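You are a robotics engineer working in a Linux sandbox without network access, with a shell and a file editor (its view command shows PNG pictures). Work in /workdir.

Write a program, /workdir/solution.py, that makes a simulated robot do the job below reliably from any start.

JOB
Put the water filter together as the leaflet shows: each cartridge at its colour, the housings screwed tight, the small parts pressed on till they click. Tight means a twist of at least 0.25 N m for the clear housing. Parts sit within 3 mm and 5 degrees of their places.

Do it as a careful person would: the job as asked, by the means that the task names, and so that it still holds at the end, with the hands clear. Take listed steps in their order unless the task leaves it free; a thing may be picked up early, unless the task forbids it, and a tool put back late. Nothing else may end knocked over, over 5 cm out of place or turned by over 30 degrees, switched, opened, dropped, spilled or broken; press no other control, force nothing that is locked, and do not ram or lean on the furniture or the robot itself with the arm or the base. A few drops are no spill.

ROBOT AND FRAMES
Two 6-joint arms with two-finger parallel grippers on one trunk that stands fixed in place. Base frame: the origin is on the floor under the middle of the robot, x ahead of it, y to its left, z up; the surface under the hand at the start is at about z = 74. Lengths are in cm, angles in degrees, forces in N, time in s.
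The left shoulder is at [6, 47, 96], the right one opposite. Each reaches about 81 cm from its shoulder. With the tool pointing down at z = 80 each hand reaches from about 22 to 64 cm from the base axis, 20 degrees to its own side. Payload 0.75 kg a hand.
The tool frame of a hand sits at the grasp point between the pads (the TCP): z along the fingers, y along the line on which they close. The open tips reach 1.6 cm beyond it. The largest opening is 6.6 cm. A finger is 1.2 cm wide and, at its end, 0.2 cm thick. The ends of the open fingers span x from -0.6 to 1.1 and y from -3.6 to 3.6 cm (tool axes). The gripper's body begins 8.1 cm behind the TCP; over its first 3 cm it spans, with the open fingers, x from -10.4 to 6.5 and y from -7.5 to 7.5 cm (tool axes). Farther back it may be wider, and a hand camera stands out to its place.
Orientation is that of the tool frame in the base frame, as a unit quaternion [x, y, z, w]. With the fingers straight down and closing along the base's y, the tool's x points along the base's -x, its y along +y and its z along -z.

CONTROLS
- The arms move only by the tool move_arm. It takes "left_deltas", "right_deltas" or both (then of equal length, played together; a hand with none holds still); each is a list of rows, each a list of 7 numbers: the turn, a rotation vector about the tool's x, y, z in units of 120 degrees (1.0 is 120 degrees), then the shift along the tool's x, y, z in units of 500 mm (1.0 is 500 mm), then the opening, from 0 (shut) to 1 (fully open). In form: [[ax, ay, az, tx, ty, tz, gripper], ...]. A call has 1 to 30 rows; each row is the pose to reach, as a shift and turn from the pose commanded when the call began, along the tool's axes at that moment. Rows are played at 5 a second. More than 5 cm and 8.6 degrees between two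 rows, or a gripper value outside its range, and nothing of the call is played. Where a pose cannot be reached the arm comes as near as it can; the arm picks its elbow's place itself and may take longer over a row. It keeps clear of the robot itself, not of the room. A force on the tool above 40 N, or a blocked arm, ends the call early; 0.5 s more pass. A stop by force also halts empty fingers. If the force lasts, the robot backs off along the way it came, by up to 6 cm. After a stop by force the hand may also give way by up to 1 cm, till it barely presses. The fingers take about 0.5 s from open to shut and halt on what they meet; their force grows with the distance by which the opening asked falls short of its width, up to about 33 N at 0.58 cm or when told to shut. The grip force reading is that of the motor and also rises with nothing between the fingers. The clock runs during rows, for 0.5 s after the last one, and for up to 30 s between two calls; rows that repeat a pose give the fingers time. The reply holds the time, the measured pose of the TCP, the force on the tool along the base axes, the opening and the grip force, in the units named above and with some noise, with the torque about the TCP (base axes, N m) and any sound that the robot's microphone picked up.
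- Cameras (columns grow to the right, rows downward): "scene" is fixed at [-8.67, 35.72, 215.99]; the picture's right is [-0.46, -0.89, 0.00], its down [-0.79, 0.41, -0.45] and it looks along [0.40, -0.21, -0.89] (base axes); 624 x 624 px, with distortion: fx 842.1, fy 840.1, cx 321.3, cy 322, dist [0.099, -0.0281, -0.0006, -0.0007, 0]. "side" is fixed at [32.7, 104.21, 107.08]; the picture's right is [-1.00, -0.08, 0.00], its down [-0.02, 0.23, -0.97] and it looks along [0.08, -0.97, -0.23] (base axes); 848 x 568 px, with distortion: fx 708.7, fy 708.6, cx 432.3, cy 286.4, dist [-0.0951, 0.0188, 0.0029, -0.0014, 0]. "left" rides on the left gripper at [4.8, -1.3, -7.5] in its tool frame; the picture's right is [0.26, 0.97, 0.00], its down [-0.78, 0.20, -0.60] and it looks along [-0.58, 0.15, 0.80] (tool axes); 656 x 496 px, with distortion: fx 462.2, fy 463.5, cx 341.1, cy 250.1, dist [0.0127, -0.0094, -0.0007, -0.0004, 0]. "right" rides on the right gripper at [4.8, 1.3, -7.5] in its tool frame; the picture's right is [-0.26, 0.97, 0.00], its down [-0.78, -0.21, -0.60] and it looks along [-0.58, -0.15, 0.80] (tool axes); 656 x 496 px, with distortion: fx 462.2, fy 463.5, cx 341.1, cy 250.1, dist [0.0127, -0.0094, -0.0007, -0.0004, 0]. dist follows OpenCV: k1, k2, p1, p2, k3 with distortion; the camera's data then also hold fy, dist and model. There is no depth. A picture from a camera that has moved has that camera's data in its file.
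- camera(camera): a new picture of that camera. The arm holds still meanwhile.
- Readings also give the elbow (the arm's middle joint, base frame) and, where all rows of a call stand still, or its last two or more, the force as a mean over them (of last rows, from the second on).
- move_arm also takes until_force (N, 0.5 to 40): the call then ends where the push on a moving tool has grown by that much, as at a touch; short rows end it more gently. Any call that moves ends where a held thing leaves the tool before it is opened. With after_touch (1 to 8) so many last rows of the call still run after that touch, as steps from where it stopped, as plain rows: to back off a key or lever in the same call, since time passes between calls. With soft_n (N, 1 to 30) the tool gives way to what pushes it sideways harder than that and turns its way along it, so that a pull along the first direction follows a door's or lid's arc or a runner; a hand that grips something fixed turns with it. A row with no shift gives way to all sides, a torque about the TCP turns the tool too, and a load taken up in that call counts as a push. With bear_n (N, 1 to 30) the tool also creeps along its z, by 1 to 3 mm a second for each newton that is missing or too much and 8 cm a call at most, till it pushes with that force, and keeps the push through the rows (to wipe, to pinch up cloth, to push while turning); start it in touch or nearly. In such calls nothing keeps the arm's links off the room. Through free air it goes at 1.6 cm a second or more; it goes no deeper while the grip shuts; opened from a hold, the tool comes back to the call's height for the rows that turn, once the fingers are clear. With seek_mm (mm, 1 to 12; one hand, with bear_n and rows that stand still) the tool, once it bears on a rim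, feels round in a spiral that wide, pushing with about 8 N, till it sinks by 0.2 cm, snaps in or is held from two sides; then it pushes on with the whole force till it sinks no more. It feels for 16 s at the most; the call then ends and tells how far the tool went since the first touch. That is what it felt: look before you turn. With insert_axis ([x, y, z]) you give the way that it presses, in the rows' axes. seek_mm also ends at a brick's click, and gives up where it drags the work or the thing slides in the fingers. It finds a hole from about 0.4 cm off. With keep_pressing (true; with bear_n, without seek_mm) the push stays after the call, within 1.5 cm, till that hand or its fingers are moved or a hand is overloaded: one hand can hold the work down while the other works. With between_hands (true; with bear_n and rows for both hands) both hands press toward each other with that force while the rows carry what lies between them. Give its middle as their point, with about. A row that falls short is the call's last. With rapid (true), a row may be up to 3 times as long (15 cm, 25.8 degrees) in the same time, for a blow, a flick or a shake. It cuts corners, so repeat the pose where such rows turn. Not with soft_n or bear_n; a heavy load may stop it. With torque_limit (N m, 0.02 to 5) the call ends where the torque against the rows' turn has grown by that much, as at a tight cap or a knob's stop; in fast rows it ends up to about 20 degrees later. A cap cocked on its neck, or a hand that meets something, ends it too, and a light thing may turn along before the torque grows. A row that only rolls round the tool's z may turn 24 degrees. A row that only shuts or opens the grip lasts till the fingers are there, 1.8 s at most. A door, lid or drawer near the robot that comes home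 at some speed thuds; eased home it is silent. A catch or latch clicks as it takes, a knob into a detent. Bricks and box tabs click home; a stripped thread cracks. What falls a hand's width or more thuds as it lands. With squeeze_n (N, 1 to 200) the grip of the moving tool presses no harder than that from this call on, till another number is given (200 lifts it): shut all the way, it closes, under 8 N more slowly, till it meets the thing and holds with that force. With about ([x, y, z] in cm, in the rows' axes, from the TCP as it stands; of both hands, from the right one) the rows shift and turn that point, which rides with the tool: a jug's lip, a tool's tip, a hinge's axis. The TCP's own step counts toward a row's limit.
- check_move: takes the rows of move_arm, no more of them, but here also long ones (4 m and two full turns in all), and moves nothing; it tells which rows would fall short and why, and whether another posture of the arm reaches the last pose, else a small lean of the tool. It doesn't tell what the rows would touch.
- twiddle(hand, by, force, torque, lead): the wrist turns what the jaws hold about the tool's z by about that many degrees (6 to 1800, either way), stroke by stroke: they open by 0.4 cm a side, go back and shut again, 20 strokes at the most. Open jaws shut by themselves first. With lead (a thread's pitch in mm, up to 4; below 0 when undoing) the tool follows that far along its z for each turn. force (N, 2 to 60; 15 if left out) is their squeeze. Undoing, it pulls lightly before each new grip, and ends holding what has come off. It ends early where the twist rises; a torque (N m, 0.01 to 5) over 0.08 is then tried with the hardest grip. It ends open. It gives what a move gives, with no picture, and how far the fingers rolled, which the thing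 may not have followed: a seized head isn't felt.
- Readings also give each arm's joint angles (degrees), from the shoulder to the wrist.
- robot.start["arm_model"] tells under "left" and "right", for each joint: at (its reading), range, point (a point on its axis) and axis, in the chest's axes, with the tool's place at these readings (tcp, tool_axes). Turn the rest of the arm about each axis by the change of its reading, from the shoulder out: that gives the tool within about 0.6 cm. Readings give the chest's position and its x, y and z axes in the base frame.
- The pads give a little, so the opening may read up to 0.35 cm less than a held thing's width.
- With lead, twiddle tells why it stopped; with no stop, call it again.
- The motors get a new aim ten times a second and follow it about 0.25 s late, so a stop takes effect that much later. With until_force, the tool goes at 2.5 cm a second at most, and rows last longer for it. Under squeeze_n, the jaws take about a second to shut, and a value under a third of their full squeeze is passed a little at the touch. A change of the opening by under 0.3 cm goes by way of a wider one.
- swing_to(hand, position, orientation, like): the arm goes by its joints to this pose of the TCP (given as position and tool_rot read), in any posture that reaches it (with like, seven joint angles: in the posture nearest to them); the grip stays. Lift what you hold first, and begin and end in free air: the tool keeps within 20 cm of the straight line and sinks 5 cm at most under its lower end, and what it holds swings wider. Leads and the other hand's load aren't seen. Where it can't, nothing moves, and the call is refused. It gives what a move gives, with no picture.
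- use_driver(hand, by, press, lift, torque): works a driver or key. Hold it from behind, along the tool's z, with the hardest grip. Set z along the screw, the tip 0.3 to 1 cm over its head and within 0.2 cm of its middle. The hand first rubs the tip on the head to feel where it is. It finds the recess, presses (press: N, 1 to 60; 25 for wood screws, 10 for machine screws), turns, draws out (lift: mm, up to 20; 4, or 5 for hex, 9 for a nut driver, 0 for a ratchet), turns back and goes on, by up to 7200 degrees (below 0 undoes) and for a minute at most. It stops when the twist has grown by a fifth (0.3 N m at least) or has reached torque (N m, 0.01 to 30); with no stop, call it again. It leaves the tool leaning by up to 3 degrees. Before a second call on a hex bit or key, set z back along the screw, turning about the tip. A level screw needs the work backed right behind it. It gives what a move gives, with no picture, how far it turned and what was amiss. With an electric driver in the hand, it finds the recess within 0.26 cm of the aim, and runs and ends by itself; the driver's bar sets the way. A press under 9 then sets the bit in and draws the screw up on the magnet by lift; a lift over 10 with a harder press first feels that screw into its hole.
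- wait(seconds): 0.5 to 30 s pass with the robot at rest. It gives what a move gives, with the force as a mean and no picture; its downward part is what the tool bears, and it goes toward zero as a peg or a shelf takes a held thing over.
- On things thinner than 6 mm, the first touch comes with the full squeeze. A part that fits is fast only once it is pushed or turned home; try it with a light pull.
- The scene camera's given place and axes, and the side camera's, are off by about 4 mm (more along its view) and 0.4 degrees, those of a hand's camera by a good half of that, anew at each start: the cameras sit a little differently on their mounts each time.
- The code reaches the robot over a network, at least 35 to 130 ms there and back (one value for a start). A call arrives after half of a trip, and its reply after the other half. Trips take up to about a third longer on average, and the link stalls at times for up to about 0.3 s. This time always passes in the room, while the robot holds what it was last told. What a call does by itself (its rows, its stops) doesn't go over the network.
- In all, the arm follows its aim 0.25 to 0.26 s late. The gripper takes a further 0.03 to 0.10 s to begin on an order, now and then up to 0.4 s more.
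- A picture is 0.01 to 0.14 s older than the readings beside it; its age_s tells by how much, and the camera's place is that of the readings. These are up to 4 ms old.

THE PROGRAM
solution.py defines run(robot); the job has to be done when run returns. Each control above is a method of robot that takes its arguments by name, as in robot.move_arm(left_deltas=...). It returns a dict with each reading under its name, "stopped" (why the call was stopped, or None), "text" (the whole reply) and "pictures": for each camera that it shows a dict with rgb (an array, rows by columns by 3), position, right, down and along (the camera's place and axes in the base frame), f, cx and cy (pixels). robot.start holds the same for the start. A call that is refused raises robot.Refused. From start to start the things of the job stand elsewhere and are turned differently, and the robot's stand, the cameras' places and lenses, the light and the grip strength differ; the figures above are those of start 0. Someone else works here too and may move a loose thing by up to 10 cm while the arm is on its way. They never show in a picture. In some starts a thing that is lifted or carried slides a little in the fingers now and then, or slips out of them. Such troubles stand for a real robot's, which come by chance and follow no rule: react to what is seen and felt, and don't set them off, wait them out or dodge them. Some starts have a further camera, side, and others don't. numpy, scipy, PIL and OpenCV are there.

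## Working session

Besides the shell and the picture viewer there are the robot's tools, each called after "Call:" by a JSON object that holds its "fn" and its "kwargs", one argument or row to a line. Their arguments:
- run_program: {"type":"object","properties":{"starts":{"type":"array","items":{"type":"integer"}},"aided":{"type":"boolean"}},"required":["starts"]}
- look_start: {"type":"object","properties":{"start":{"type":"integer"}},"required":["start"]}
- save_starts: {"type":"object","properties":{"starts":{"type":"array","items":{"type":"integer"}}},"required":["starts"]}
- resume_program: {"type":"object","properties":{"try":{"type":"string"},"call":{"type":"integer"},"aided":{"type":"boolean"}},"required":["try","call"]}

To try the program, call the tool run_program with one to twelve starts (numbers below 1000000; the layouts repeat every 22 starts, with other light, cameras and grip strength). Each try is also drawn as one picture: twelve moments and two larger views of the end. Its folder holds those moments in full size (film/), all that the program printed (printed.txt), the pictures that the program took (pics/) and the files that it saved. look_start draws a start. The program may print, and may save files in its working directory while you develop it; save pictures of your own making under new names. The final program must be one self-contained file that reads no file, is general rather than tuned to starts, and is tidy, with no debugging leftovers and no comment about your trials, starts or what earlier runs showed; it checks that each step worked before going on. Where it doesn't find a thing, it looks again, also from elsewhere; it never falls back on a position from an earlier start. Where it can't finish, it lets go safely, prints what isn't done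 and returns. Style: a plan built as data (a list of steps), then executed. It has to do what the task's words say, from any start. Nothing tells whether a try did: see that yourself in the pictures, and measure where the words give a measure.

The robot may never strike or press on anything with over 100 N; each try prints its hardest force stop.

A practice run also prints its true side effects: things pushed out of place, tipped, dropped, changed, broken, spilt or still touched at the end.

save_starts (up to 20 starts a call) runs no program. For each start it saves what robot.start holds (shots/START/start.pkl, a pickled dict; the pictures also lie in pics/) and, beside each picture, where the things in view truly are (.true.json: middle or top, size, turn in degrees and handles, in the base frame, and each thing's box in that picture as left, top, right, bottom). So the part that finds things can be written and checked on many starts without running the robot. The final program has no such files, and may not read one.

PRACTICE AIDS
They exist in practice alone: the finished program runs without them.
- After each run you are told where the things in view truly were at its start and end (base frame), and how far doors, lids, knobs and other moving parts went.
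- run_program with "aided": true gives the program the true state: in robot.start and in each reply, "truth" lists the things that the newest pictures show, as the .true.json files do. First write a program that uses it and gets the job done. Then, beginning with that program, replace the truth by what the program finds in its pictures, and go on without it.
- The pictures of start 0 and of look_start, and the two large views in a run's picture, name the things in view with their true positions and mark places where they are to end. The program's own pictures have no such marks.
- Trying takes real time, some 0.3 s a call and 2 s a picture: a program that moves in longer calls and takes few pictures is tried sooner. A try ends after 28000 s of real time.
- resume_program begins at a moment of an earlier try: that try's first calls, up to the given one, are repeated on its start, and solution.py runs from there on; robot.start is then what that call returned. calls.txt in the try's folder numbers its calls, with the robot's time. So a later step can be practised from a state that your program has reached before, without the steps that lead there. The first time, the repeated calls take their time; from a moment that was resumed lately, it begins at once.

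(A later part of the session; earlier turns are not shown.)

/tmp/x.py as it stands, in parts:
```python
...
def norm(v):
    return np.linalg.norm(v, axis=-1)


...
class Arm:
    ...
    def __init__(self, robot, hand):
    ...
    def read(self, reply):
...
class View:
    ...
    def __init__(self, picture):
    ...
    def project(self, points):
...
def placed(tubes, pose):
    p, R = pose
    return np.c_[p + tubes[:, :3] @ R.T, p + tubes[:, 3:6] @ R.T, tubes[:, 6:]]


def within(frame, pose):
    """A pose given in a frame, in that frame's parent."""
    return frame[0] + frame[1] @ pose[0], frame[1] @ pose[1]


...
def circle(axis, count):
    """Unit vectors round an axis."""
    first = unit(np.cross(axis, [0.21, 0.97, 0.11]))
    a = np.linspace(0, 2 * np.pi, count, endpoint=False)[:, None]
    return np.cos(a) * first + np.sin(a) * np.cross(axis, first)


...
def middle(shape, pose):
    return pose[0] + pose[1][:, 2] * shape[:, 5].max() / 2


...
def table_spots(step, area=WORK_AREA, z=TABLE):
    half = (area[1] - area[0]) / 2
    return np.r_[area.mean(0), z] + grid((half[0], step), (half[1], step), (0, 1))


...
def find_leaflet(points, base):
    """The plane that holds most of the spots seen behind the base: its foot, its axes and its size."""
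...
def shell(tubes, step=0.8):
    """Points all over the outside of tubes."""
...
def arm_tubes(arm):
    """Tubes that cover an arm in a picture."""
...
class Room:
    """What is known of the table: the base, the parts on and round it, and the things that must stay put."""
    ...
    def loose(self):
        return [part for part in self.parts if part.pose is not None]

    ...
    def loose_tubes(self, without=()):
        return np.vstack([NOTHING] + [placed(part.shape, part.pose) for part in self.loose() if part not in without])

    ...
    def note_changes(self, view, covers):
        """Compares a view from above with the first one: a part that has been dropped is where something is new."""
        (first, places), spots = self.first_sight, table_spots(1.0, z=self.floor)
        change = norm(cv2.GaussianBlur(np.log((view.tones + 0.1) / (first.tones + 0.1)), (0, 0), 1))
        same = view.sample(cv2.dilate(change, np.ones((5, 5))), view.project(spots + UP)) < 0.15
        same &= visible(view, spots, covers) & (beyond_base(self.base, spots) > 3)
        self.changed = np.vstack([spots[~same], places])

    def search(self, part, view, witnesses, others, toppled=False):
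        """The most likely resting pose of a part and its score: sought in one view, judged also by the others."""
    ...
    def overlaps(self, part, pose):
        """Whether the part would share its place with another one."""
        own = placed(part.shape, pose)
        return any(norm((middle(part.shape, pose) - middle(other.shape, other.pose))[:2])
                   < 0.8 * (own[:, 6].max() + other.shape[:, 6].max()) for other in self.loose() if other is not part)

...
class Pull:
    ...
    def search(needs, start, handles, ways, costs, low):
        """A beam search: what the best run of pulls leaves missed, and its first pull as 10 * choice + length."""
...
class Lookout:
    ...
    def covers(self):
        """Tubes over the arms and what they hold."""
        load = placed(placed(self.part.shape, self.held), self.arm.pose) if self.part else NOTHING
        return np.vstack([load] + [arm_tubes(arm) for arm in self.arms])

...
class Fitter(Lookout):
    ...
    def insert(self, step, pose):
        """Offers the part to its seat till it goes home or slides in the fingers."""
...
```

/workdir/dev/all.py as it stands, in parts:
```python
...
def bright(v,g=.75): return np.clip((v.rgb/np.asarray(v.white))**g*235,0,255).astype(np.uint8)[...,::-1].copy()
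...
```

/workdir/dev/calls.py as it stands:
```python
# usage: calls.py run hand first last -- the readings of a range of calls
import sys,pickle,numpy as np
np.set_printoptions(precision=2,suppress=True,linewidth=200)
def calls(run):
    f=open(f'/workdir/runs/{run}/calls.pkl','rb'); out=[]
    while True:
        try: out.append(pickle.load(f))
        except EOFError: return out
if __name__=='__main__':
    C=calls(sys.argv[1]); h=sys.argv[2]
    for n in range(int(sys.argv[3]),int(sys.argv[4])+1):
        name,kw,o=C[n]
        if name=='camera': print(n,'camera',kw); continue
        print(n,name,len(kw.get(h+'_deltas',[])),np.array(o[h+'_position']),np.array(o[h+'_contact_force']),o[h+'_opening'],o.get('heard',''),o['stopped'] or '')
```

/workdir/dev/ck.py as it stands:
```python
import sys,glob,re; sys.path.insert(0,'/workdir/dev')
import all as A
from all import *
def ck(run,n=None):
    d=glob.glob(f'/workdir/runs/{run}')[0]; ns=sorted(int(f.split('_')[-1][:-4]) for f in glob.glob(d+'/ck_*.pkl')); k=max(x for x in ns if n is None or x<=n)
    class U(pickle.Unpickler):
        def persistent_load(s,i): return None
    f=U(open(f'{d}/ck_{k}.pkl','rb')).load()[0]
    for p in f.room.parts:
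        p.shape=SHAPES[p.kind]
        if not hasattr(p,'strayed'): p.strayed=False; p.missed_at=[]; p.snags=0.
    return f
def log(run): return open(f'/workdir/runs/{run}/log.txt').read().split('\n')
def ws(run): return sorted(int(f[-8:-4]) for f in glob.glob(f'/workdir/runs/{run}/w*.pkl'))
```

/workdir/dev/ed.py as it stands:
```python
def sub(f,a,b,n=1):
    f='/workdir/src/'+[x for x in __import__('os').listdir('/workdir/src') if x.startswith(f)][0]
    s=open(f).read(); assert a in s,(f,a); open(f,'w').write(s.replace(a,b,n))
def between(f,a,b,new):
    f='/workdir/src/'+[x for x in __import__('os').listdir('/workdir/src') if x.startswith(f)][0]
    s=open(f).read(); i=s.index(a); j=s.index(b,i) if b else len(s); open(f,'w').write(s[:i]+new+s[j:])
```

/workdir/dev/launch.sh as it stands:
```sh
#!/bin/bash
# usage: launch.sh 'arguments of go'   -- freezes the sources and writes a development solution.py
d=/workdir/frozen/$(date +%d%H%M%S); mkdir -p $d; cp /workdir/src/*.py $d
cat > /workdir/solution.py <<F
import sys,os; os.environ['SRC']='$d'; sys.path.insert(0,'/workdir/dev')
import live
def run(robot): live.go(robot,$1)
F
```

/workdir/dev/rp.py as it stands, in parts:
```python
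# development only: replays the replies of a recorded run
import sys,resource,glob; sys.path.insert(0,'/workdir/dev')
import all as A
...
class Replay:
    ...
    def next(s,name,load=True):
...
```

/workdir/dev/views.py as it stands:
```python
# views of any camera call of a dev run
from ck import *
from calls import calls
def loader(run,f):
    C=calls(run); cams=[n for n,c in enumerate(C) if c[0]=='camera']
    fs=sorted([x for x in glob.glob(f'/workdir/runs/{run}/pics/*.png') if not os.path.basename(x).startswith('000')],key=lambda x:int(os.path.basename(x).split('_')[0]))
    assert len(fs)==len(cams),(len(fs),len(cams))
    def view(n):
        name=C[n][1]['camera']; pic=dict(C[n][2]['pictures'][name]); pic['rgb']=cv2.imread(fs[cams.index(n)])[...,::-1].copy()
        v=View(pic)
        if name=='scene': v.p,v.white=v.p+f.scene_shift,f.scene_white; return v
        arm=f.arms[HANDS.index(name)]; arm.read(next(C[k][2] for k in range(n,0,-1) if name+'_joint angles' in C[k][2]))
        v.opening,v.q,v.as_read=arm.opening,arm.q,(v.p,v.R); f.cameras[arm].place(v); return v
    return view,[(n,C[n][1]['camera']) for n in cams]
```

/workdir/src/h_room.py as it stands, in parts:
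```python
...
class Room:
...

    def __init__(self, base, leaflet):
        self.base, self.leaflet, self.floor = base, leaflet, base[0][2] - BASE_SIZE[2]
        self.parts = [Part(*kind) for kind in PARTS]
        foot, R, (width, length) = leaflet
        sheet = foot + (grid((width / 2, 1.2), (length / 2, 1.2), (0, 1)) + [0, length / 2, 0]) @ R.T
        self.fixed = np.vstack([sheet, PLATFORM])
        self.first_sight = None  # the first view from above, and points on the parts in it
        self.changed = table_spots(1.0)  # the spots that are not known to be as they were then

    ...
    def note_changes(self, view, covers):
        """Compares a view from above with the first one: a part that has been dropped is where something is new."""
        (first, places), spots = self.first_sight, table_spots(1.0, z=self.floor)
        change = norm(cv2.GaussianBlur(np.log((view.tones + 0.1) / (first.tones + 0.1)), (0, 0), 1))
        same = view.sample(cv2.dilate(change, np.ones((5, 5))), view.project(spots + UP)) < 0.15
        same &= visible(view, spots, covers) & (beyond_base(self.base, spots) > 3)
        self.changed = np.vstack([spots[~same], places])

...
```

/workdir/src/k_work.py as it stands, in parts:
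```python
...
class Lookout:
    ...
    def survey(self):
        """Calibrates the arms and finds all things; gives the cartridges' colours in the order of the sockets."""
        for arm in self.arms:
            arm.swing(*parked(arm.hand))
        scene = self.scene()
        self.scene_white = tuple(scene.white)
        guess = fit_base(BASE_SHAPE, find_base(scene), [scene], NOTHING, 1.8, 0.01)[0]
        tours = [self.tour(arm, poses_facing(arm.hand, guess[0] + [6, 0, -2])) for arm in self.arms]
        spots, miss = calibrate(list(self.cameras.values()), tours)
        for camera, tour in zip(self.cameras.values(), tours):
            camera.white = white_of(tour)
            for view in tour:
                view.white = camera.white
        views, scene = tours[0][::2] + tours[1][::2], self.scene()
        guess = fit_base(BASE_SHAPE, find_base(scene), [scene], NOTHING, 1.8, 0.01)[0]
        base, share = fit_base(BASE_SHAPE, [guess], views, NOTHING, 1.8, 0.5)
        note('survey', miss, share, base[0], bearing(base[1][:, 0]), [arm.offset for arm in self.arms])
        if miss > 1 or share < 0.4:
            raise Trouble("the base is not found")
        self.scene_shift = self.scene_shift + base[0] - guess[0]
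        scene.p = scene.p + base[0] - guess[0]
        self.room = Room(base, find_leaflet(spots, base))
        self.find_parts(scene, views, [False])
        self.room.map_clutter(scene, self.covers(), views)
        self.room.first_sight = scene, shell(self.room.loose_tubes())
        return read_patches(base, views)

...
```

```bash
cd /workdir; cat > /tmp/e.py <<'E'
import sys; sys.path.insert(0,'/workdir/dev')
from ed import *
sub('h_',"""    def __init__(self, base, leaflet):
""","""    def __init__(self, base, leaflet, view):
""")
sub('h_',"""        self.first_sight = None  # the first view from above, and points on the parts in it
""","""        self.first_view, self.first_places = view, np.zeros((0, 3))  # from above; points on the parts in it
""")
sub('h_',"""        (first, places), spots = self.first_sight, table_spots(1.0, z=self.floor)
""","""        first, spots = self.first_view, table_spots(1.0, z=self.floor)
""")
sub('h_',"np.vstack([spots[~same], places])","np.vstack([spots[~same], self.first_places])")
sub('k_',"Room(base, find_leaflet(spots, base))","Room(base, find_leaflet(spots, base), scene)")
sub('k_',"self.room.first_sight = scene, shell(self.room.loose_tubes())","self.room.first_places = shell(self.room.loose_tubes())")
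E
python /tmp/e.py
cat > /tmp/t.py <<'E'
from views import *
run='035_start200'
f=ck(run,740)
for p in f.room.parts: p.handled=False; p.refusals=0
view,cams=loader(run,f)
print([c for c in cams if c[1]=='scene'][:4],[c for c in cams if c[1]=='scene' and c[0]>760])
f0=ck(run,44)
first=view([c[0] for c in cams if c[1]=='scene'][1])
f.room.first_view=first; f.room.first_places=shell(f0.room.loose_tubes())
print([l for l in log(run) if l[:4].strip().isdigit() and 738<int(l[:4])<830 and 'stroke' not in l])
E
dev/py /tmp/t.py | sed 's/", "/\n/g; s/'"', '"'/\n/g'
```

```text
[(3, 'scene'), (44, 'scene'), (51, 'scene'), (67, 'scene')] [(761, 'scene'), (772, 'scene'), (788, 'scene'), (798, 'scene'), (807, 'scene'), (816, 'scene'), (825, 'scene'), (834, 'scene'), (843, 'scene'), (852, 'scene'), (861, 'scene'), (870, 'scene'), (969, 'scene')]
[' 740 base [-0.03 -0.01 0.02] -0.05 0.66
 740 seated clear housing [-0.08 -0.06 -0.01] [-0.08 0.34 0.00] 0.64 0.59
 740 pick clear housing [44.68 -31.86 73.99] right 7.20 26 270 5.11 False
 746 locate clear housing [-0.00 -0.00 0.02] [0.00 0.00 0.00] 0.69 0.73 1.00
 747 room to grasp 3.01
 750 locate clear housing [0.02 -0.00 0.00] [0.00 0.00 -0.00] 0.69 0.58 0.74
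 750 room to grasp 2.99
 752 come to grasp [-0.12 0.14 0.02] [-0.19 0.16 0.10]
 755 at grasp [0.07 0.05 0.08] [0.18 -0.06 0.02] [-1.30 -0.80 0.40] 1.00
 756 closed 5.52 5.56 [0.04 0.03 0.06] [0.14 0.04 0.10]
 758 in hand [-0.03 0.01 -0.05] [-0.00 0.00 0.00] 0.53 1
 758 next stop 5.04 [29.00 5.50 74.03] False
 762 in hand [-0.03 -0.02 0.03] [-0.00 0.00 0.00] 0.63 1
 765 set down [-0.02 -0.06 -0.03] [0.90 3.50 5.70]
 768 pick clear housing [28.98 5.44 74.03] left 7.20 26 260 0.04 True
 771 locate clear housing [0.05 0.10 0.04] [-0.00 0.00 0.00] 0.69 0.74 1.00
 772 room to grasp 5.97
 775 locate clear housing [-0.12 0.12 0.17] [-0.00 0.00 0.00] 0.70 0.70 0.76
 775 room to grasp 6.08
 777 come to grasp [-0.07 0.12 -0.04] [0.28 -0.08 0.12]
 778 at grasp [-0.07 0.12 -0.04] [0.28 -0.08 0.12] [0.10 -1.30 0.90] 0.99
 779 closed 5.43 5.56 [-0.06 0.10 0.00] [0.19 0.01 0.09]
 781 in hand [-0.01 -0.01 0.06] [0.00 0.00 -0.00] 0.63 1
 781 next stop 0.00 [57.68 13.59 79.15] True
 782 TROUBLE the arm was stopped
 788 found clear housing 0.29 ([48.15 -72.40 76.90] [1.00 0.00 0.00] 0.00)
 788 pick clear housing [48.15 -72.40 76.90] left 7.20 0 0 inf False
 793 any slant 0.21 0.31
 793 locate clear housing [11.64 -1.65 -2.45] [0.86 0.47 -179.43] 0.31 0.66 1.00
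 793 TROUBLE no hand can bring the clear housing there
 798 pick clear housing [59.79 -74.05 74.45] left 7.20 0 0 inf False
 802 any slant 0.15 0.26
 802 locate clear housing [-9.71 3.93 -2.52] [-21.84 -0.59 178.14] 0.26 0.56 1.00
 802 TROUBLE the clear housing is not where it was
 807 found clear housing 0.57 ([47.80 -72.40 76.90] [1.00 0.00 0.00] 0.00)
 807 pick clear housing [47.80 -72.40 76.90] left 7.20 0 0 inf False
 811 any slant 0.22 0.29
 811 locate clear housing [12.04 -1.43 -2.10] [2.68 -2.84 -179.37] 0.29 0.64 1.00
 811 TROUBLE the clear housing is not where it was
 816 found clear housing 0.41 ([48.67 -70.51 76.90] [0.97 0.26 0.00] 15.00)
 816 pick clear housing [48.67 -70.51 76.90] left 7.20 0 0 inf False
 820 any slant 0.21 0.32
 820 locate clear housing [11.10 -3.48 -2.35] [-0.38 4.41 165.50] 0.32 0.67 1.00
 820 TROUBLE no hand can bring the clear housing there
 825 pick clear housing [59.76 -73.99 74.56] left 7.20 0 0 inf False
 829 any slant 0.18 0.34
 829 locate clear housing [-9.70 3.69 -2.62] [-19.51 4.79 178.17] 0.34 0.59 1.00
 829 TROUBLE no hand can bring the clear housing there']
```

```bash
cd /workdir; cat > /tmp/t.py <<'E'
from views import *
run='035_start200'
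f=ck(run,1063)
for p in f.room.parts: p.handled=False; p.refusals=0
view,cams=loader(run,f)
f0=ck(run,44)
room=f.room
room.first_view=view(44); room.first_places=shell(f0.room.loose_tubes())
part=[p for p in room.parts if p.kind=='housing' and not p.seat][0]
part.handled=True; part.missed_at=[]; part.pose=None
sc=view(788)
C=calls(run)
for arm in f.arms: arm.read(next(C[k][2] for k in range(788,0,-1) if arm.hand+'_joint angles' in C[k][2]))
room.note_changes(sc,f.covers())
print(len(room.changed),len(table_spots(1.0)))
im=bright(sc)
for p in sc.project(np.c_[room.changed[:,:2],np.full(len(room.changed),room.floor)]): cv2.circle(im,tuple(p.round().astype(int)),1,(255,0,255),-1)
cv2.imwrite('pics/s.png',np.hstack([cv2.resize(x,None,fx=1.4,fy=1.4) for x in (bright(sc),im)]))
for t in (False,True):
    s,pose=room.search(part,sc,[],f.covers(),t); print(t,s,pose and (pose[0],pose[1][:,2]))
vs=[view(n) for n,c in cams if c=='right' and 935<=n<=959]
print(len(vs))
cov=arm_tubes(f.arms[0])
for v in vs:
  for t in (False,True):
    s,pose=room.search(part,v,[o for o in vs if o is not v],cov,t)
    if s>0.1: print(t,round(s,2),pose and (middle(part.shape,pose),pose[1][:,2]))
E
dev/py /tmp/t.py
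```

```text
6714 9983
False 0.0 None
True 0.3099606745202551 (array([55.93, -0.61, 87.45]), array([ 0.,  0., -1.]))
12
True 0.11 (array([ 32.7, -64. ,  76.9]), array([-1.,  0.,  0.]))
True 0.31 (array([ 32.7 , -63.65,  76.9 ]), array([-1.,  0.,  0.]))
True 0.15 (array([ 29.9 , -64.7 ,  78.88]), array([0., 0., 1.]))
False 0.12 (array([69.8 ,  0.4 , 78.88]), array([0., 0., 1.]))
True 0.15 (array([68.21, -8.45, 80.62]), array([-0.26,  0.97,  0.  ]))
False 0.14 (array([68.75, -4.5 , 78.88]), array([0., 0., 1.]))
True 0.15 (array([61.15,  7.69, 80.62]), array([-0.71, -0.71,  0.  ]))
```

View /workdir/pics/s.png

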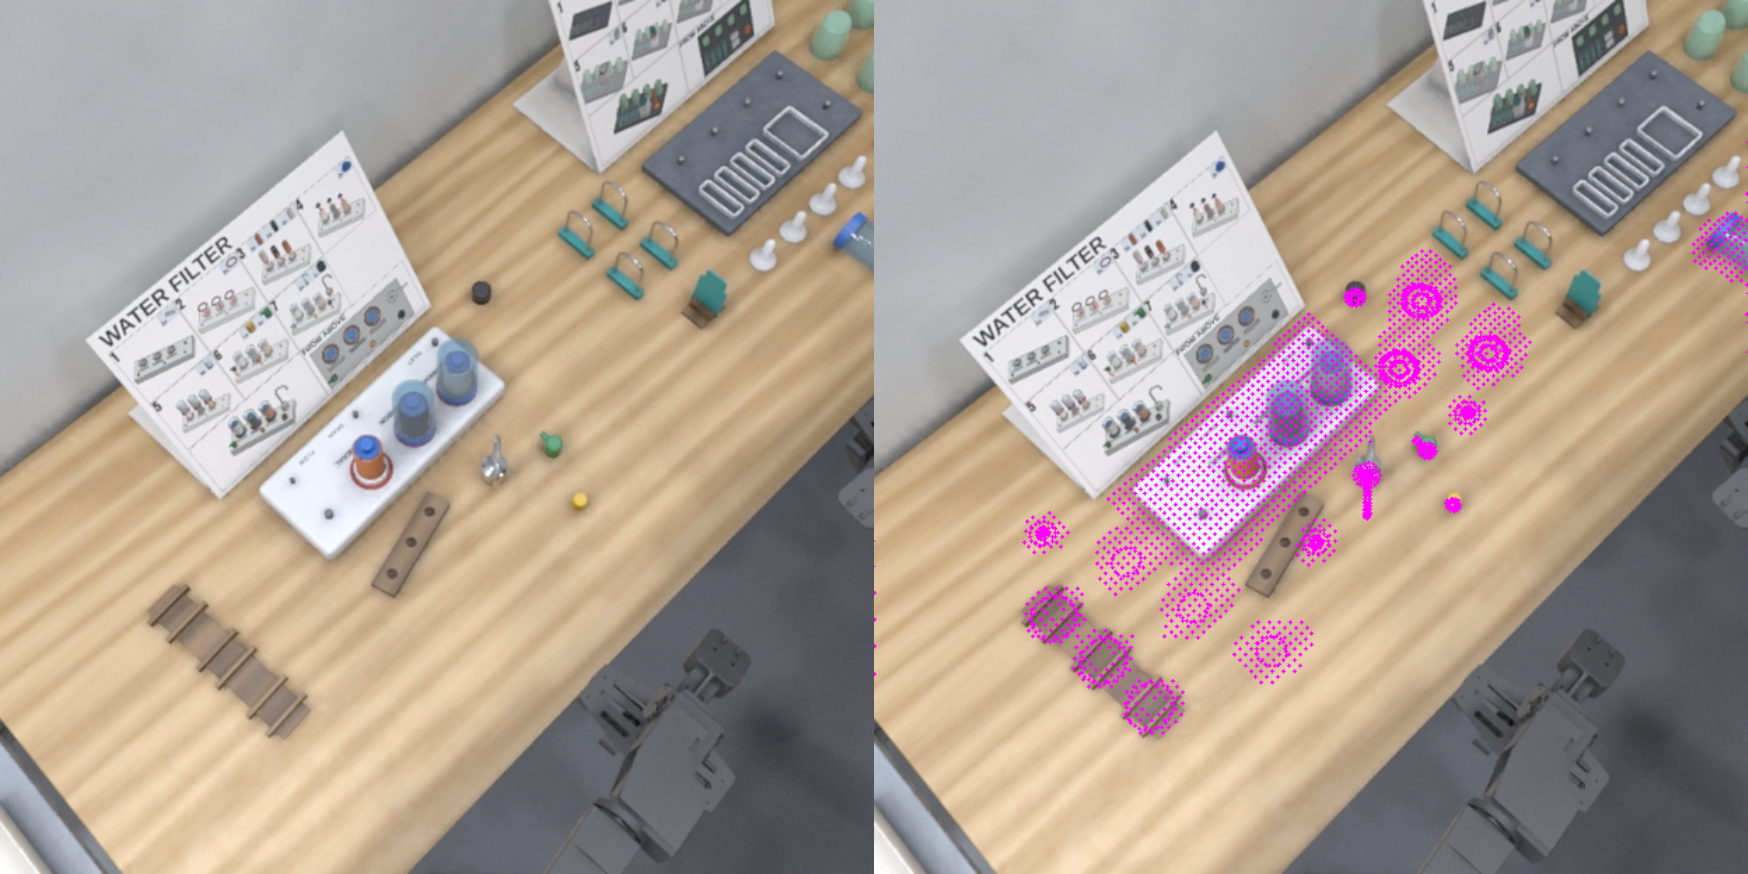

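```bash
cd /workdir; cat > /tmp/e.py <<'E'
import sys; sys.path.insert(0,'/workdir/dev')
from ed import *
between('h_','    def overlaps(self, part, pose):','    def map_clutter','''    def overlaps(self, part, pose):
        """Whether the part would share its place with a loose one, or with a fitted one of its kind."""
        own = placed(part.shape, pose)
        others = [(other.shape, other.pose) for other in self.loose() if other is not part]
        others += [(other.shape, within(self.base, other.seat))
                   for other in self.parts if other.seat and other.kind == part.kind and other is not part]
        return any(norm((middle(part.shape, pose) - middle(shape, at))[:2]) < 0.8 * (own[:, 6].max() + shape[:, 6].max())
                   for shape, at in others)

''')
E
python /tmp/e.py; dev/py /tmp/t.py; python dev/build.py /tmp/x.py; cat dev/build.py; cat src/g_find.py | sed -n 1,221p
```

```text
6714 9983
False 0.0 None
True 0.20592183653636215 (array([ 37.55, -63.65,  76.9 ]), array([-1.,  0.,  0.]))
12
True 0.11 (array([ 32.7, -64. ,  76.9]), array([-1.,  0.,  0.]))
True 0.31 (array([ 32.7 , -63.65,  76.9 ]), array([-1.,  0.,  0.]))
True 0.15 (array([ 29.9 , -64.7 ,  78.88]), array([0., 0., 1.]))
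False 0.12 (array([69.8 ,  0.4 , 78.88]), array([0., 0., 1.]))
True 0.15 (array([68.21, -8.45, 80.62]), array([-0.26,  0.97,  0.  ]))
False 0.14 (array([68.75, -4.5 , 78.88]), array([0., 0., 1.]))
True 0.15 (array([63.52,  9.55, 80.62]), array([-0.71, -0.71,  0.  ]))
unused: set()
unused methods: []
long 1184         return any(norm((middle(part.shape, pose) - middle(s
2401 lines -> /tmp/x.py
# joins the sources into one file, without the development calls
import ast,glob,sys,builtins,symtable
text=''.join(open(f).read() for f in sorted(glob.glob('/workdir/src/*.py')))
drop=set()
for n in ast.walk(ast.parse(text)):
    if isinstance(n,ast.Expr) and any(isinstance(c,ast.Call) and getattr(c.func,'id','') in('note','shot') for c in ast.walk(n)):
        drop|=set(range(n.lineno-1,n.end_lineno))
lines=[l for k,l in enumerate(text.split('\n')) if k not in drop]; text='\n'.join(lines)
top=symtable.symtable(text,'s','exec'); known={s.get_name() for s in top.get_symbols() if s.is_assigned() or s.is_imported() or s.is_namespace()}|set(dir(builtins)); used=set()
def walk(t):
    for s in t.get_symbols():
        if s.is_global() and s.is_referenced():
            used.add(s.get_name())
            if s.get_name() not in known: print('UNDEFINED',s.get_name(),t.get_name())
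    for c in t.get_children(): walk(c)
walk(top); print('unused:',known-used-set(dir(builtins))-{'run'})
tree=ast.parse(text); attrs={n.attr for n in ast.walk(tree) if isinstance(n,ast.Attribute)}
print('unused methods:',[f.name for c in tree.body if isinstance(c,ast.ClassDef) for f in c.body if isinstance(f,ast.FunctionDef) and f.name not in attrs and f.name[0]!='_'])
for k,l in enumerate(lines):
    if len(l)>120: print('long',k+1,l[:60])
out=sys.argv[1] if len(sys.argv)>1 else '/workdir/solution.py'; open(out,'w').write(text); print(len(lines),'lines ->',out)


# ---------------------------------------------------------------- finding things

WORK_AREA = np.array([[20.0, -82.0], [86.0, 66.0]])


def table_spots(step, area=WORK_AREA, z=TABLE):
    half = (area[1] - area[0]) / 2
    return np.r_[area.mean(0), z] + grid((half[0], step), (half[1], step), (0, 1))


def beyond_base(base, points):
    """How far outside the base's outline the points lie."""
    return (np.abs((points - base[0]) @ base[1])[..., :2] - BASE_SIZE[:2] / 2).max(-1)


def white_of(views):
    """The colour in which these views show white, going by the table's wood."""
    spots, colours = table_spots(1.0, np.array([[24.0, -35.0], [55.0, 45.0]])), []
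    for view in views:
        colours.append(view.sample(view.rgb, view.project(spots[visible(view, spots, NOTHING)])))
    colours = np.vstack(colours).astype(float) + 1
    warmth = np.log(colours[:, 0] / colours[:, 2])
    warm = colours[warmth > np.percentile(warmth, 35)]
    return np.median(warm[warm[:, 0] > 0.75 * np.percentile(warm[:, 0], 70)], 0) / WOOD


def find_base(view):
    """The rough pose of the white base in a view from above, for either way round."""
    step, best = 0.5, (-np.inf,)
    spots = table_spots(step, np.array([[25.0, -50.0], [95.0, 50.0]]), TABLE + BASE_SIZE[2])
    white = view.likeness(COLOURS["white"], view.project(spots)).reshape(-1, int(100 / step) + 1)
    offsets = grid((22, step), (22, step))
    for yaw in range(0, 180, 3):
        beyond = (np.abs(offsets @ rot_z(yaw)[:2, :2]) - BASE_SIZE[:2] / 2).max(1)
        inside, round_ = beyond < 0, (beyond > 1.2) & (beyond < 3.5)
        kernel = (inside / inside.sum() - round_ / round_.sum()).reshape(int(44 / step) + 1, -1)
        score = cv2.filter2D(white, -1, kernel.astype(np.float32), borderType=cv2.BORDER_CONSTANT)
        best = max(best, (score.max(), yaw, score.argmax()))
    return [(spots[best[2]], rot_z(best[1] + turn)) for turn in (0, 180)]


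def fit_base(shape, guesses, views, others, wide, rise=0.3):
    """The base's pose near one of the guesses that suits the views best, and how well it does."""
    found = []
    for (p, R), turn in itertools.product(guesses, np.arange(-2, 3) * wide):
        pose, shifts = (p, rot_z(turn) @ R), grid((wide, wide / 7), (wide, wide / 7), (0, 1))
        scores = sum(edge_scores(view, placed(shape, pose), others, shifts,
                                 max(0.8, wide / 7 * view.focal[0] / norm(view.p - p) / 2)) for view in views)
        found.append((scores.max(), p + shifts[scores.argmax()], pose[1]))
    found.sort(key=lambda item: -item[0])
    return max((fit_shape(shape, item[1:], views, others, [0.3, 0.3, rise, 0.002, 0.002, 1.0], (8, 5, 3, 2))
                for item in found[:2]), key=lambda fit: fit[1])


def read_patches(base, views):
    """The cartridges' colours in the order of the sockets, from the patches printed beside them."""
    def match(colour, socket):
        spot = base[0] + base[1] @ [*np.add(socket, PATCH), 0]
        return sum(view.likeness(COLOURS[colour], view.project(spot + grid((0.3, 0.3), (0.3, 0.3), (0, 1)))).mean()
                   for view in views)

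    colours = [colour for kind, colour in PARTS if kind == "cartridge"]
    return max(itertools.permutations(colours), key=lambda order: sum(map(match, order, SOCKETS)))


def find_leaflet(points, base):
    """The plane that holds most of the spots seen behind the base: its foot, its axes and its size."""
    points = points[(points[:, 2] > base[0][2] + 1.5) & (norm(points - base[0]) < 50)]
    trios = points[np.random.default_rng(0).integers(len(points), size=(300, 3))]
    normals = unit(np.cross(trios[:, 1] - trios[:, 0], trios[:, 2] - trios[:, 0]))
    on = np.abs(np.einsum("tnk,tk->tn", points - trios[:, :1], normals)) < 0.3 * norm(normals)[:, None]
    points = points[on[on.sum(1).argmax()]]
    normal = np.linalg.svd(points - points.mean(0), full_matrices=False)[2][2]
    along = unit(np.cross(UP, normal * np.sign(normal[2])))
    R = np.c_[along, np.cross(normal * np.sign(normal[2]), along), normal * np.sign(normal[2])]
    low, high = np.percentile((points - points.mean(0)) @ R, [1, 99], axis=0)
    down = (points.mean(0)[2] - base[0][2] + BASE_SIZE[2]) / R[2, 1]
    foot = points.mean(0) + R @ [(low[0] + high[0]) / 2, -down, 0]
    return foot, R, (high[0] - low[0] + 7, high[1] + down + 3)


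def lying(kind):
    """The turns in which a part can lie on its side, but for its direction."""
    pitches = {"seal": (), "end cap": (34, 126), "spout": (94,)}.get(kind, (90,))
    rolls = {"elbow": (-100, 180, 100), "spout": (-90, 90)}.get(kind, (0,))
    return [rot_y(pitch) @ rot_z(roll) for pitch in pitches for roll in rolls]


def stances(kind, toppled):
    """The turns in which a part can rest on the table: standing, and if need be also toppled."""
    standing = [rot_z(yaw) for yaw in (range(0, 360, 15) if kind in POINTED else [0])]
    sideways = [rot_z(yaw) @ R for R in lying(kind) for yaw in range(0, 360, 10 if kind == "spout" else 15)]
    return standing + (sideways + [R @ rot_y(180) for R in standing if kind in FLAT_TOPPED]) * toppled


def part_scores(part, pose, views, others, shifts, step):
    """How well the part explains the views for each of many shifts that lie `step` apart."""
    tubes, total = placed(part.shape, pose), 0
    for view in views:
        blur = np.clip(0.45 * step * view.focal[0] / norm(view.p - pose[0]), 0.8, 6)
        edges = edge_scores(view, tubes, others, shifts, blur) * max(1, blur / 2) ** 0.7
        total += (np.maximum(edges, 0) + 0.1) * colour_scores(view, tubes, others, shifts, COLOURS[part.colour])
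    return total / len(views)


def best_near(part, guesses, views, others, wide, rise=0.0):
    """The best score of the part within `wide` of one of the guesses, and its pose there."""
    step = max(wide / 6, 0.12)
    shifts, found = grid((wide, step), (wide, step), (rise, step)), []
    for p, R in guesses:
        scores = part_scores(part, (p, R), views, others, shifts, step)
        found.append((scores.max(), (p + shifts[scores.argmax()], R)))
    return max(found, key=lambda item: item[0])


def fit_part(part, pose, views, others, spread, reaches):
    """As fit_shape does; a part that is not round is also spun about its axis to where its nozzle or neck shows."""
    pointing = norm(part.shape[:, 3:5]) > 1
    pose, share = fit_shape(part.shape[~pointing], pose, views, others, spread, reaches)
    if not pointing.any():
        return pose, share
    covers = np.vstack([others, placed(part.shape[~pointing], pose)])

    def clearness(spun):
        tubes = placed(part.shape[pointing], spun)
        return sum(edge_scores(view, tubes, covers, np.zeros((1, 3)), 1.2)[0] for view in views)

    spun = max(((pose[0], pose[1] @ rot_z(spin)) for spin in np.arange(0, 360, 1.5)), key=clearness)
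    return fit_shape(part.shape, spun, views, others, spread, reaches[-3:])


def any_slant(part, centre, views, others):
    """The pose of any slant, with the part's middle near a spot, that suits the views best; and how well it does."""
    both_ends = part.kind in ("seal", "cartridge")
    turns = [rot_z(yaw) @ rot_y(pitch) for pitch in range(0, 91 if both_ends else 181, 18)
             for yaw in np.arange(0, 360, 18 / max(np.sin(np.radians(pitch)), 0.05))]
    if part.kind == "spout":
        turns = [R @ rot_z(roll) for R in turns[::2] for roll in range(0, 360, 45)]

    def best(poses, wide, count):
        found = sorted((best_near(part, [pose], views, others, wide, wide) for pose in poses), key=lambda f: -f[0])
        return [pose for _, pose in found[:count]]

    poses = best([(centre - middle(part.shape, (np.zeros(3), R)), R) for R in turns], 3.0, 10)
    fits = [fit_part(part, pose, views, others, [0.4] * 3 + [8] * 3, (14, 10, 6, 4, 3, 2))
            for pose in best(poses, 0.9, 8)]
    (p, R), share = max(fits, key=lambda fit: fit[1] * best_near(part, [fit[0]], views, others, 0.15)[0])
    if both_ends and R[2, 2] < 0:
        p, R = upside_down(part.shape, (p, R))
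    return (p, R), share


def held_pose(part, held, pad, views):
    """How a part lies in the fingers, and how well that suits the views. It may have slid from where it was,
    most likely downward, and turned about the pad."""
    (p, R), seal = held, part.kind == "seal"
    down = unit(-views[0].tool[1][2] * [1, 0, 1])
    slides = grid((0.9, 0.18), (2.2, 0.18)) + [0, 1.3]
    shifts = slides @ [np.cross([0, 1, 0], down), down]

    def likely(across, sunk, pitch):
        return 1 / (1 + (across / 2.5) ** 2 + (np.minimum(sunk, 0) / 1.8) ** 2 + (pitch / 35) ** 2)

    def fit(pose, tilt):
        spread = [0.15, 0.15, 0.15, tilt, tilt, 3 if part.kind in POINTED else 0.01]
        change, share = fit_shape(part.shape, ORIGIN, views, NOTHING, spread, (10, 6, 4, 3, 2),
                                  [within(view.tool, pose) for view in views])
        return within(pose, change), share

    found = []
    for roll, pitch in itertools.product((-5, 0, 5) if seal else (0,), range(-45, 46, 3)):
        turn = rot_vec([roll, pitch, 0])
        pose = pad + turn @ (p - pad), turn @ R
        scores = likely(*slides.T, pitch) * sum(
            part_scores(part, within(view.tool, pose), [view], NOTHING, shifts @ view.tool[1].T, 0.2) for view in views)
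        k = scores.argmax()
        found.append((scores[k], likely(*slides[k], pitch), (pose[0] + shifts[k], pose[1])))
    found.sort(key=lambda item: -item[0])
    chance, slid = max(((chance, fit(pose, 3)) for _, chance, pose in found[:6]), key=lambda f: f[0] * f[1][1])
    steady = fit(held, 0.01)
    return slid if chance * slid[1] > 1.12 * steady[1] + 0.02 else steady


def shown(part, pose, view, others):
    """The share of the part that this view would show."""
    return visible(view, skin(placed(part.shape, pose)), others).mean()


def without_known(view, known):
    """The view with these points, and all large things, painted over as bare table."""
    size = int(9 * view.focal[0] / (view.p[2] - TABLE + 10))
    mask = cv2.morphologyEx((view.likeness(COLOURS["wood"]) < 0.4).astype(np.uint8), cv2.MORPH_OPEN,
                            cv2.getStructuringElement(cv2.MORPH_ELLIPSE, (size, size)))
    for pixel in view.project(known).round().astype(int):
        cv2.circle(mask, pixel.tolist(), size // 20, 1, -1)
    mask, view = cv2.dilate(mask, np.ones((3, 3)))[..., None] > 0, copy.copy(view)
    view.hues, view.grain = np.where(mask, COLOURS["wood"].mean(0), view.hues).astype(np.float32), view.grain * ~mask
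    return view


def sightings(part, view, spots, turns):
    """Poses over the spots, which lie level, in which the part may rest, going by one view; with their scores."""
    mark = resting(part.shape, turns[0], (0, 0), 0)
    mark = mark[0] + mark[1] @ [part.shape[0, 7] + 0.25, 0, part.shape[0, 5] * 0.9]
    like = view.likeness(COLOURS[part.colour]) * view.clear
    spots = spots[view.sample(cv2.dilate(like, np.ones((5, 5))), view.project(spots + mark)) > 0.5]
    tiles, found = np.unique(spots[:, :2] // 14, axis=0, return_inverse=True)[1], []
    for tile in np.unique(tiles):
        here = spots[tiles == tile]
        centre = here.mean(0)
        poses = [resting(part.shape, R, centre, centre[2]) for R in turns]
        scores = np.array([part_scores(part, pose, [view], NOTHING, here - centre, 0.35)
                           * (0.94 + 0.06 * pose[1][2, 2]) for pose in poses])
        best, turn = scores.max(0), scores.argmax(0)
        while best.max() > 0.15:
            k = best.argmax()
            found.append((best[k], (poses[turn[k]][0] + here[k] - centre, turns[turn[k]])))
            best[norm(here - here[k]) < 3] = 0
    return found
```

```bash
cd /workdir; cat > /tmp/e.py <<'E'
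import sys; sys.path.insert(0,'/workdir/dev')
from ed import *
between('h_','    def overlaps(self, part, pose):','    def map_clutter','''    def overlaps(self, part, pose):
        """Whether the part would share its place with a loose one, or with a fitted one of its kind."""
        centre, radius = middle(part.shape, pose), part.shape[:, 6].max()
        others = [(other.shape, other.pose) for other in self.loose() if other is not part]
        others += [(other.shape, within(self.base, other.seat))
                   for other in self.parts if other.seat and other.kind == part.kind and other is not part]
        return any(norm((centre - middle(shape, at))[:2]) < 0.8 * (radius + shape[:, 6].max()) for shape, at in others)

''')
E
python /tmp/e.py; dev/py /tmp/t.py | head -3; python dev/build.py /tmp/x.py; diff <(cat keep/src_034/*.py) <(cat src/*.py); dev/launch.sh ""
```

```text
6714 9983
False 0.0 None
True 0.20592183653636215 (array([ 37.55, -63.65,  76.9 ]), array([-1.,  0.,  0.]))
unused: set()
unused methods: []
2400 lines -> /tmp/x.py
775a776,777
>         self.handled = False  # whether it has been in a hand
>         self.refusals = 0  # how often it would not go on its seat
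1061c1063
<     def __init__(self, base, leaflet):
---
>     def __init__(self, base, leaflet, view):
1066a1069,1070
>         self.first_view, self.first_places = view, np.zeros((0, 3))  # from above; points on the parts in it
>         self.changed = table_spots(1.0)  # the spots that are not known to be as they were then
1112a1117,1124
>     def note_changes(self, view, covers):
>         """Compares a view from above with the first one: a part that has been dropped is where something is new."""
>         first, spots = self.first_view, table_spots(1.0, z=self.floor)
>         change = norm(cv2.GaussianBlur(np.log((view.tones + 0.1) / (first.tones + 0.1)), (0, 0), 1))
>         same = view.sample(cv2.dilate(change, np.ones((5, 5))), view.project(spots + UP)) < 0.15
>         same &= visible(view, spots, covers) & (beyond_base(self.base, spots) > 3)
>         self.changed = np.vstack([spots[~same], self.first_places])
> 
1125a1138,1139
>             if part.handled:
>                 spots = spots[cKDTree(self.changed[:, :2]).query(spots[:, :2])[0] < 2 + part.shape[:, 5].max() / 3]
1165,1168c1179,1184
<         """Whether the part would share its place with another one."""
<         own = placed(part.shape, pose)
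<         return any(norm((middle(part.shape, pose) - middle(other.shape, other.pose))[:2])
<                    < 0.8 * (own[:, 6].max() + other.shape[:, 6].max()) for other in self.loose() if other is not part)
---
>         """Whether the part would share its place with a loose one, or with a fitted one of its kind."""
>         centre, radius = middle(part.shape, pose), part.shape[:, 6].max()
>         others = [(other.shape, other.pose) for other in self.loose() if other is not part]
>         others += [(other.shape, within(self.base, other.seat))
>                    for other in self.parts if other.seat and other.kind == part.kind and other is not part]
>         return any(norm((centre - middle(shape, at))[:2]) < 0.8 * (radius + shape[:, 6].max()) for shape, at in others)
1327c1343
<             self.cost[k] += cramp(min(5 * fingers, body)) / 2
---
>             self.cost[k] += cramp(min(5 * (fingers - 0.2 * (kind == "elbow")), body)) / 2
1431c1447
< def seat_cost(arms, room, step):
---
> def seat_cost(arms, room, step, snags=0.0):
1433c1449,1450
<     return (seat_stands(arms, room, step, room.points(room.loose())) + [hold.cost for hold in holds(step.kind)]).min()
---
>     costs = seat_stands(arms, room, step, room.points(room.loose()))
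>     return (costs + [hold.cost for hold in holds(step.kind)] + snags).min()
1779a1797
>         arm.set_grip(FULL_OPENING)
1809c1827
<         self.room = Room(base, find_leaflet(spots, base))
---
>         self.room = Room(base, find_leaflet(spots, base), scene)
1811a1830
>         self.room.first_places = shell(self.room.loose_tubes())
1837a1857
>         room.note_changes(scene, self.covers())
1992c2012,2013
<         if seat and part.kind in POSTS and not differ(within(arm.pose, self.held), seat, 0.35, 4):
---
>         if seat and part.kind in POSTS and not differ(within(arm.pose, self.held), seat, 0.35, 15):
>             self.glide(self.over(seat, 0), 0.25)
1997c2018,2027
<         self.glide((arm.pose[0] + journey.rise * UP, arm.pose[1]), 1.0)
---
>         self.lift()
> 
>     def lift(self):
>         """Lifts the part that has just been gripped; one that sticks is let go, lest it drag the base along."""
>         part, (p, R) = self.part, self.arm.pose
>         self.glide((p + self.journey.rise * UP, R), 1.0)
>         if self.arm.pose[0][2] < p[2] + 0.8:
>             part.pose = within(self.arm.pose, self.held)
>             self.back_off(self.journey.hold.opening(TO_PICK))
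>             raise Trouble(f"the {part.name} does not come up")
2027c2057
<         self.part, part.pose, part.missed_at = part, None, []
---
>         self.part, part.pose, part.missed_at, part.handled = part, None, [], True
2112c2142
<             if (self.offer_seal if seal else self.offer)(pose, offset):
---
>             if (self.offer_seal if seal else self.offer)(pose, offset * (1.8 if part.refusals % 2 else 1)):
2118c2148
<         self.measured_by = None
---
>         self.measured_by, part.refusals = None, part.refusals + 1
2229a2260
>             self.part.snags = self.part.snags + self.journey.snag * self.journey.straight
2245a2277,2278
>             if step.kind in POSTS and not on_base:
>                 self.draw_base_near(step, parts[0])
2249,2250c2282,2283
<     def draw_base_near(self, step):
<         """Slides the base over the table if the first step finds a seat out of easy reach, or a later one its post."""
---
>     def draw_base_near(self, step=None, fitting=None):
>         """Slides the base over the table if a seat is out of easy reach; with a step, if that of its part is."""
2252d2284
<         bare = not any(part.seat for part in room.parts)
2257c2289
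<             if bare:
---
>             if step is None:
2261c2293
<             elif step.kind not in POSTS or seat_cost(self.arms, room, step) < 10:
---
>             elif seat_cost(self.arms, room, step, fitting.snags) < 10:
2382c2414
<         persist(fitter, functools.partial(fitter.draw_base_near, plan[0]))
---
>         persist(fitter, fitter.draw_base_near)
2388,2389d2419
<             if plan[0].kind in POSTS:
<                 persist(fitter, functools.partial(fitter.draw_base_near, plan[0]))
```

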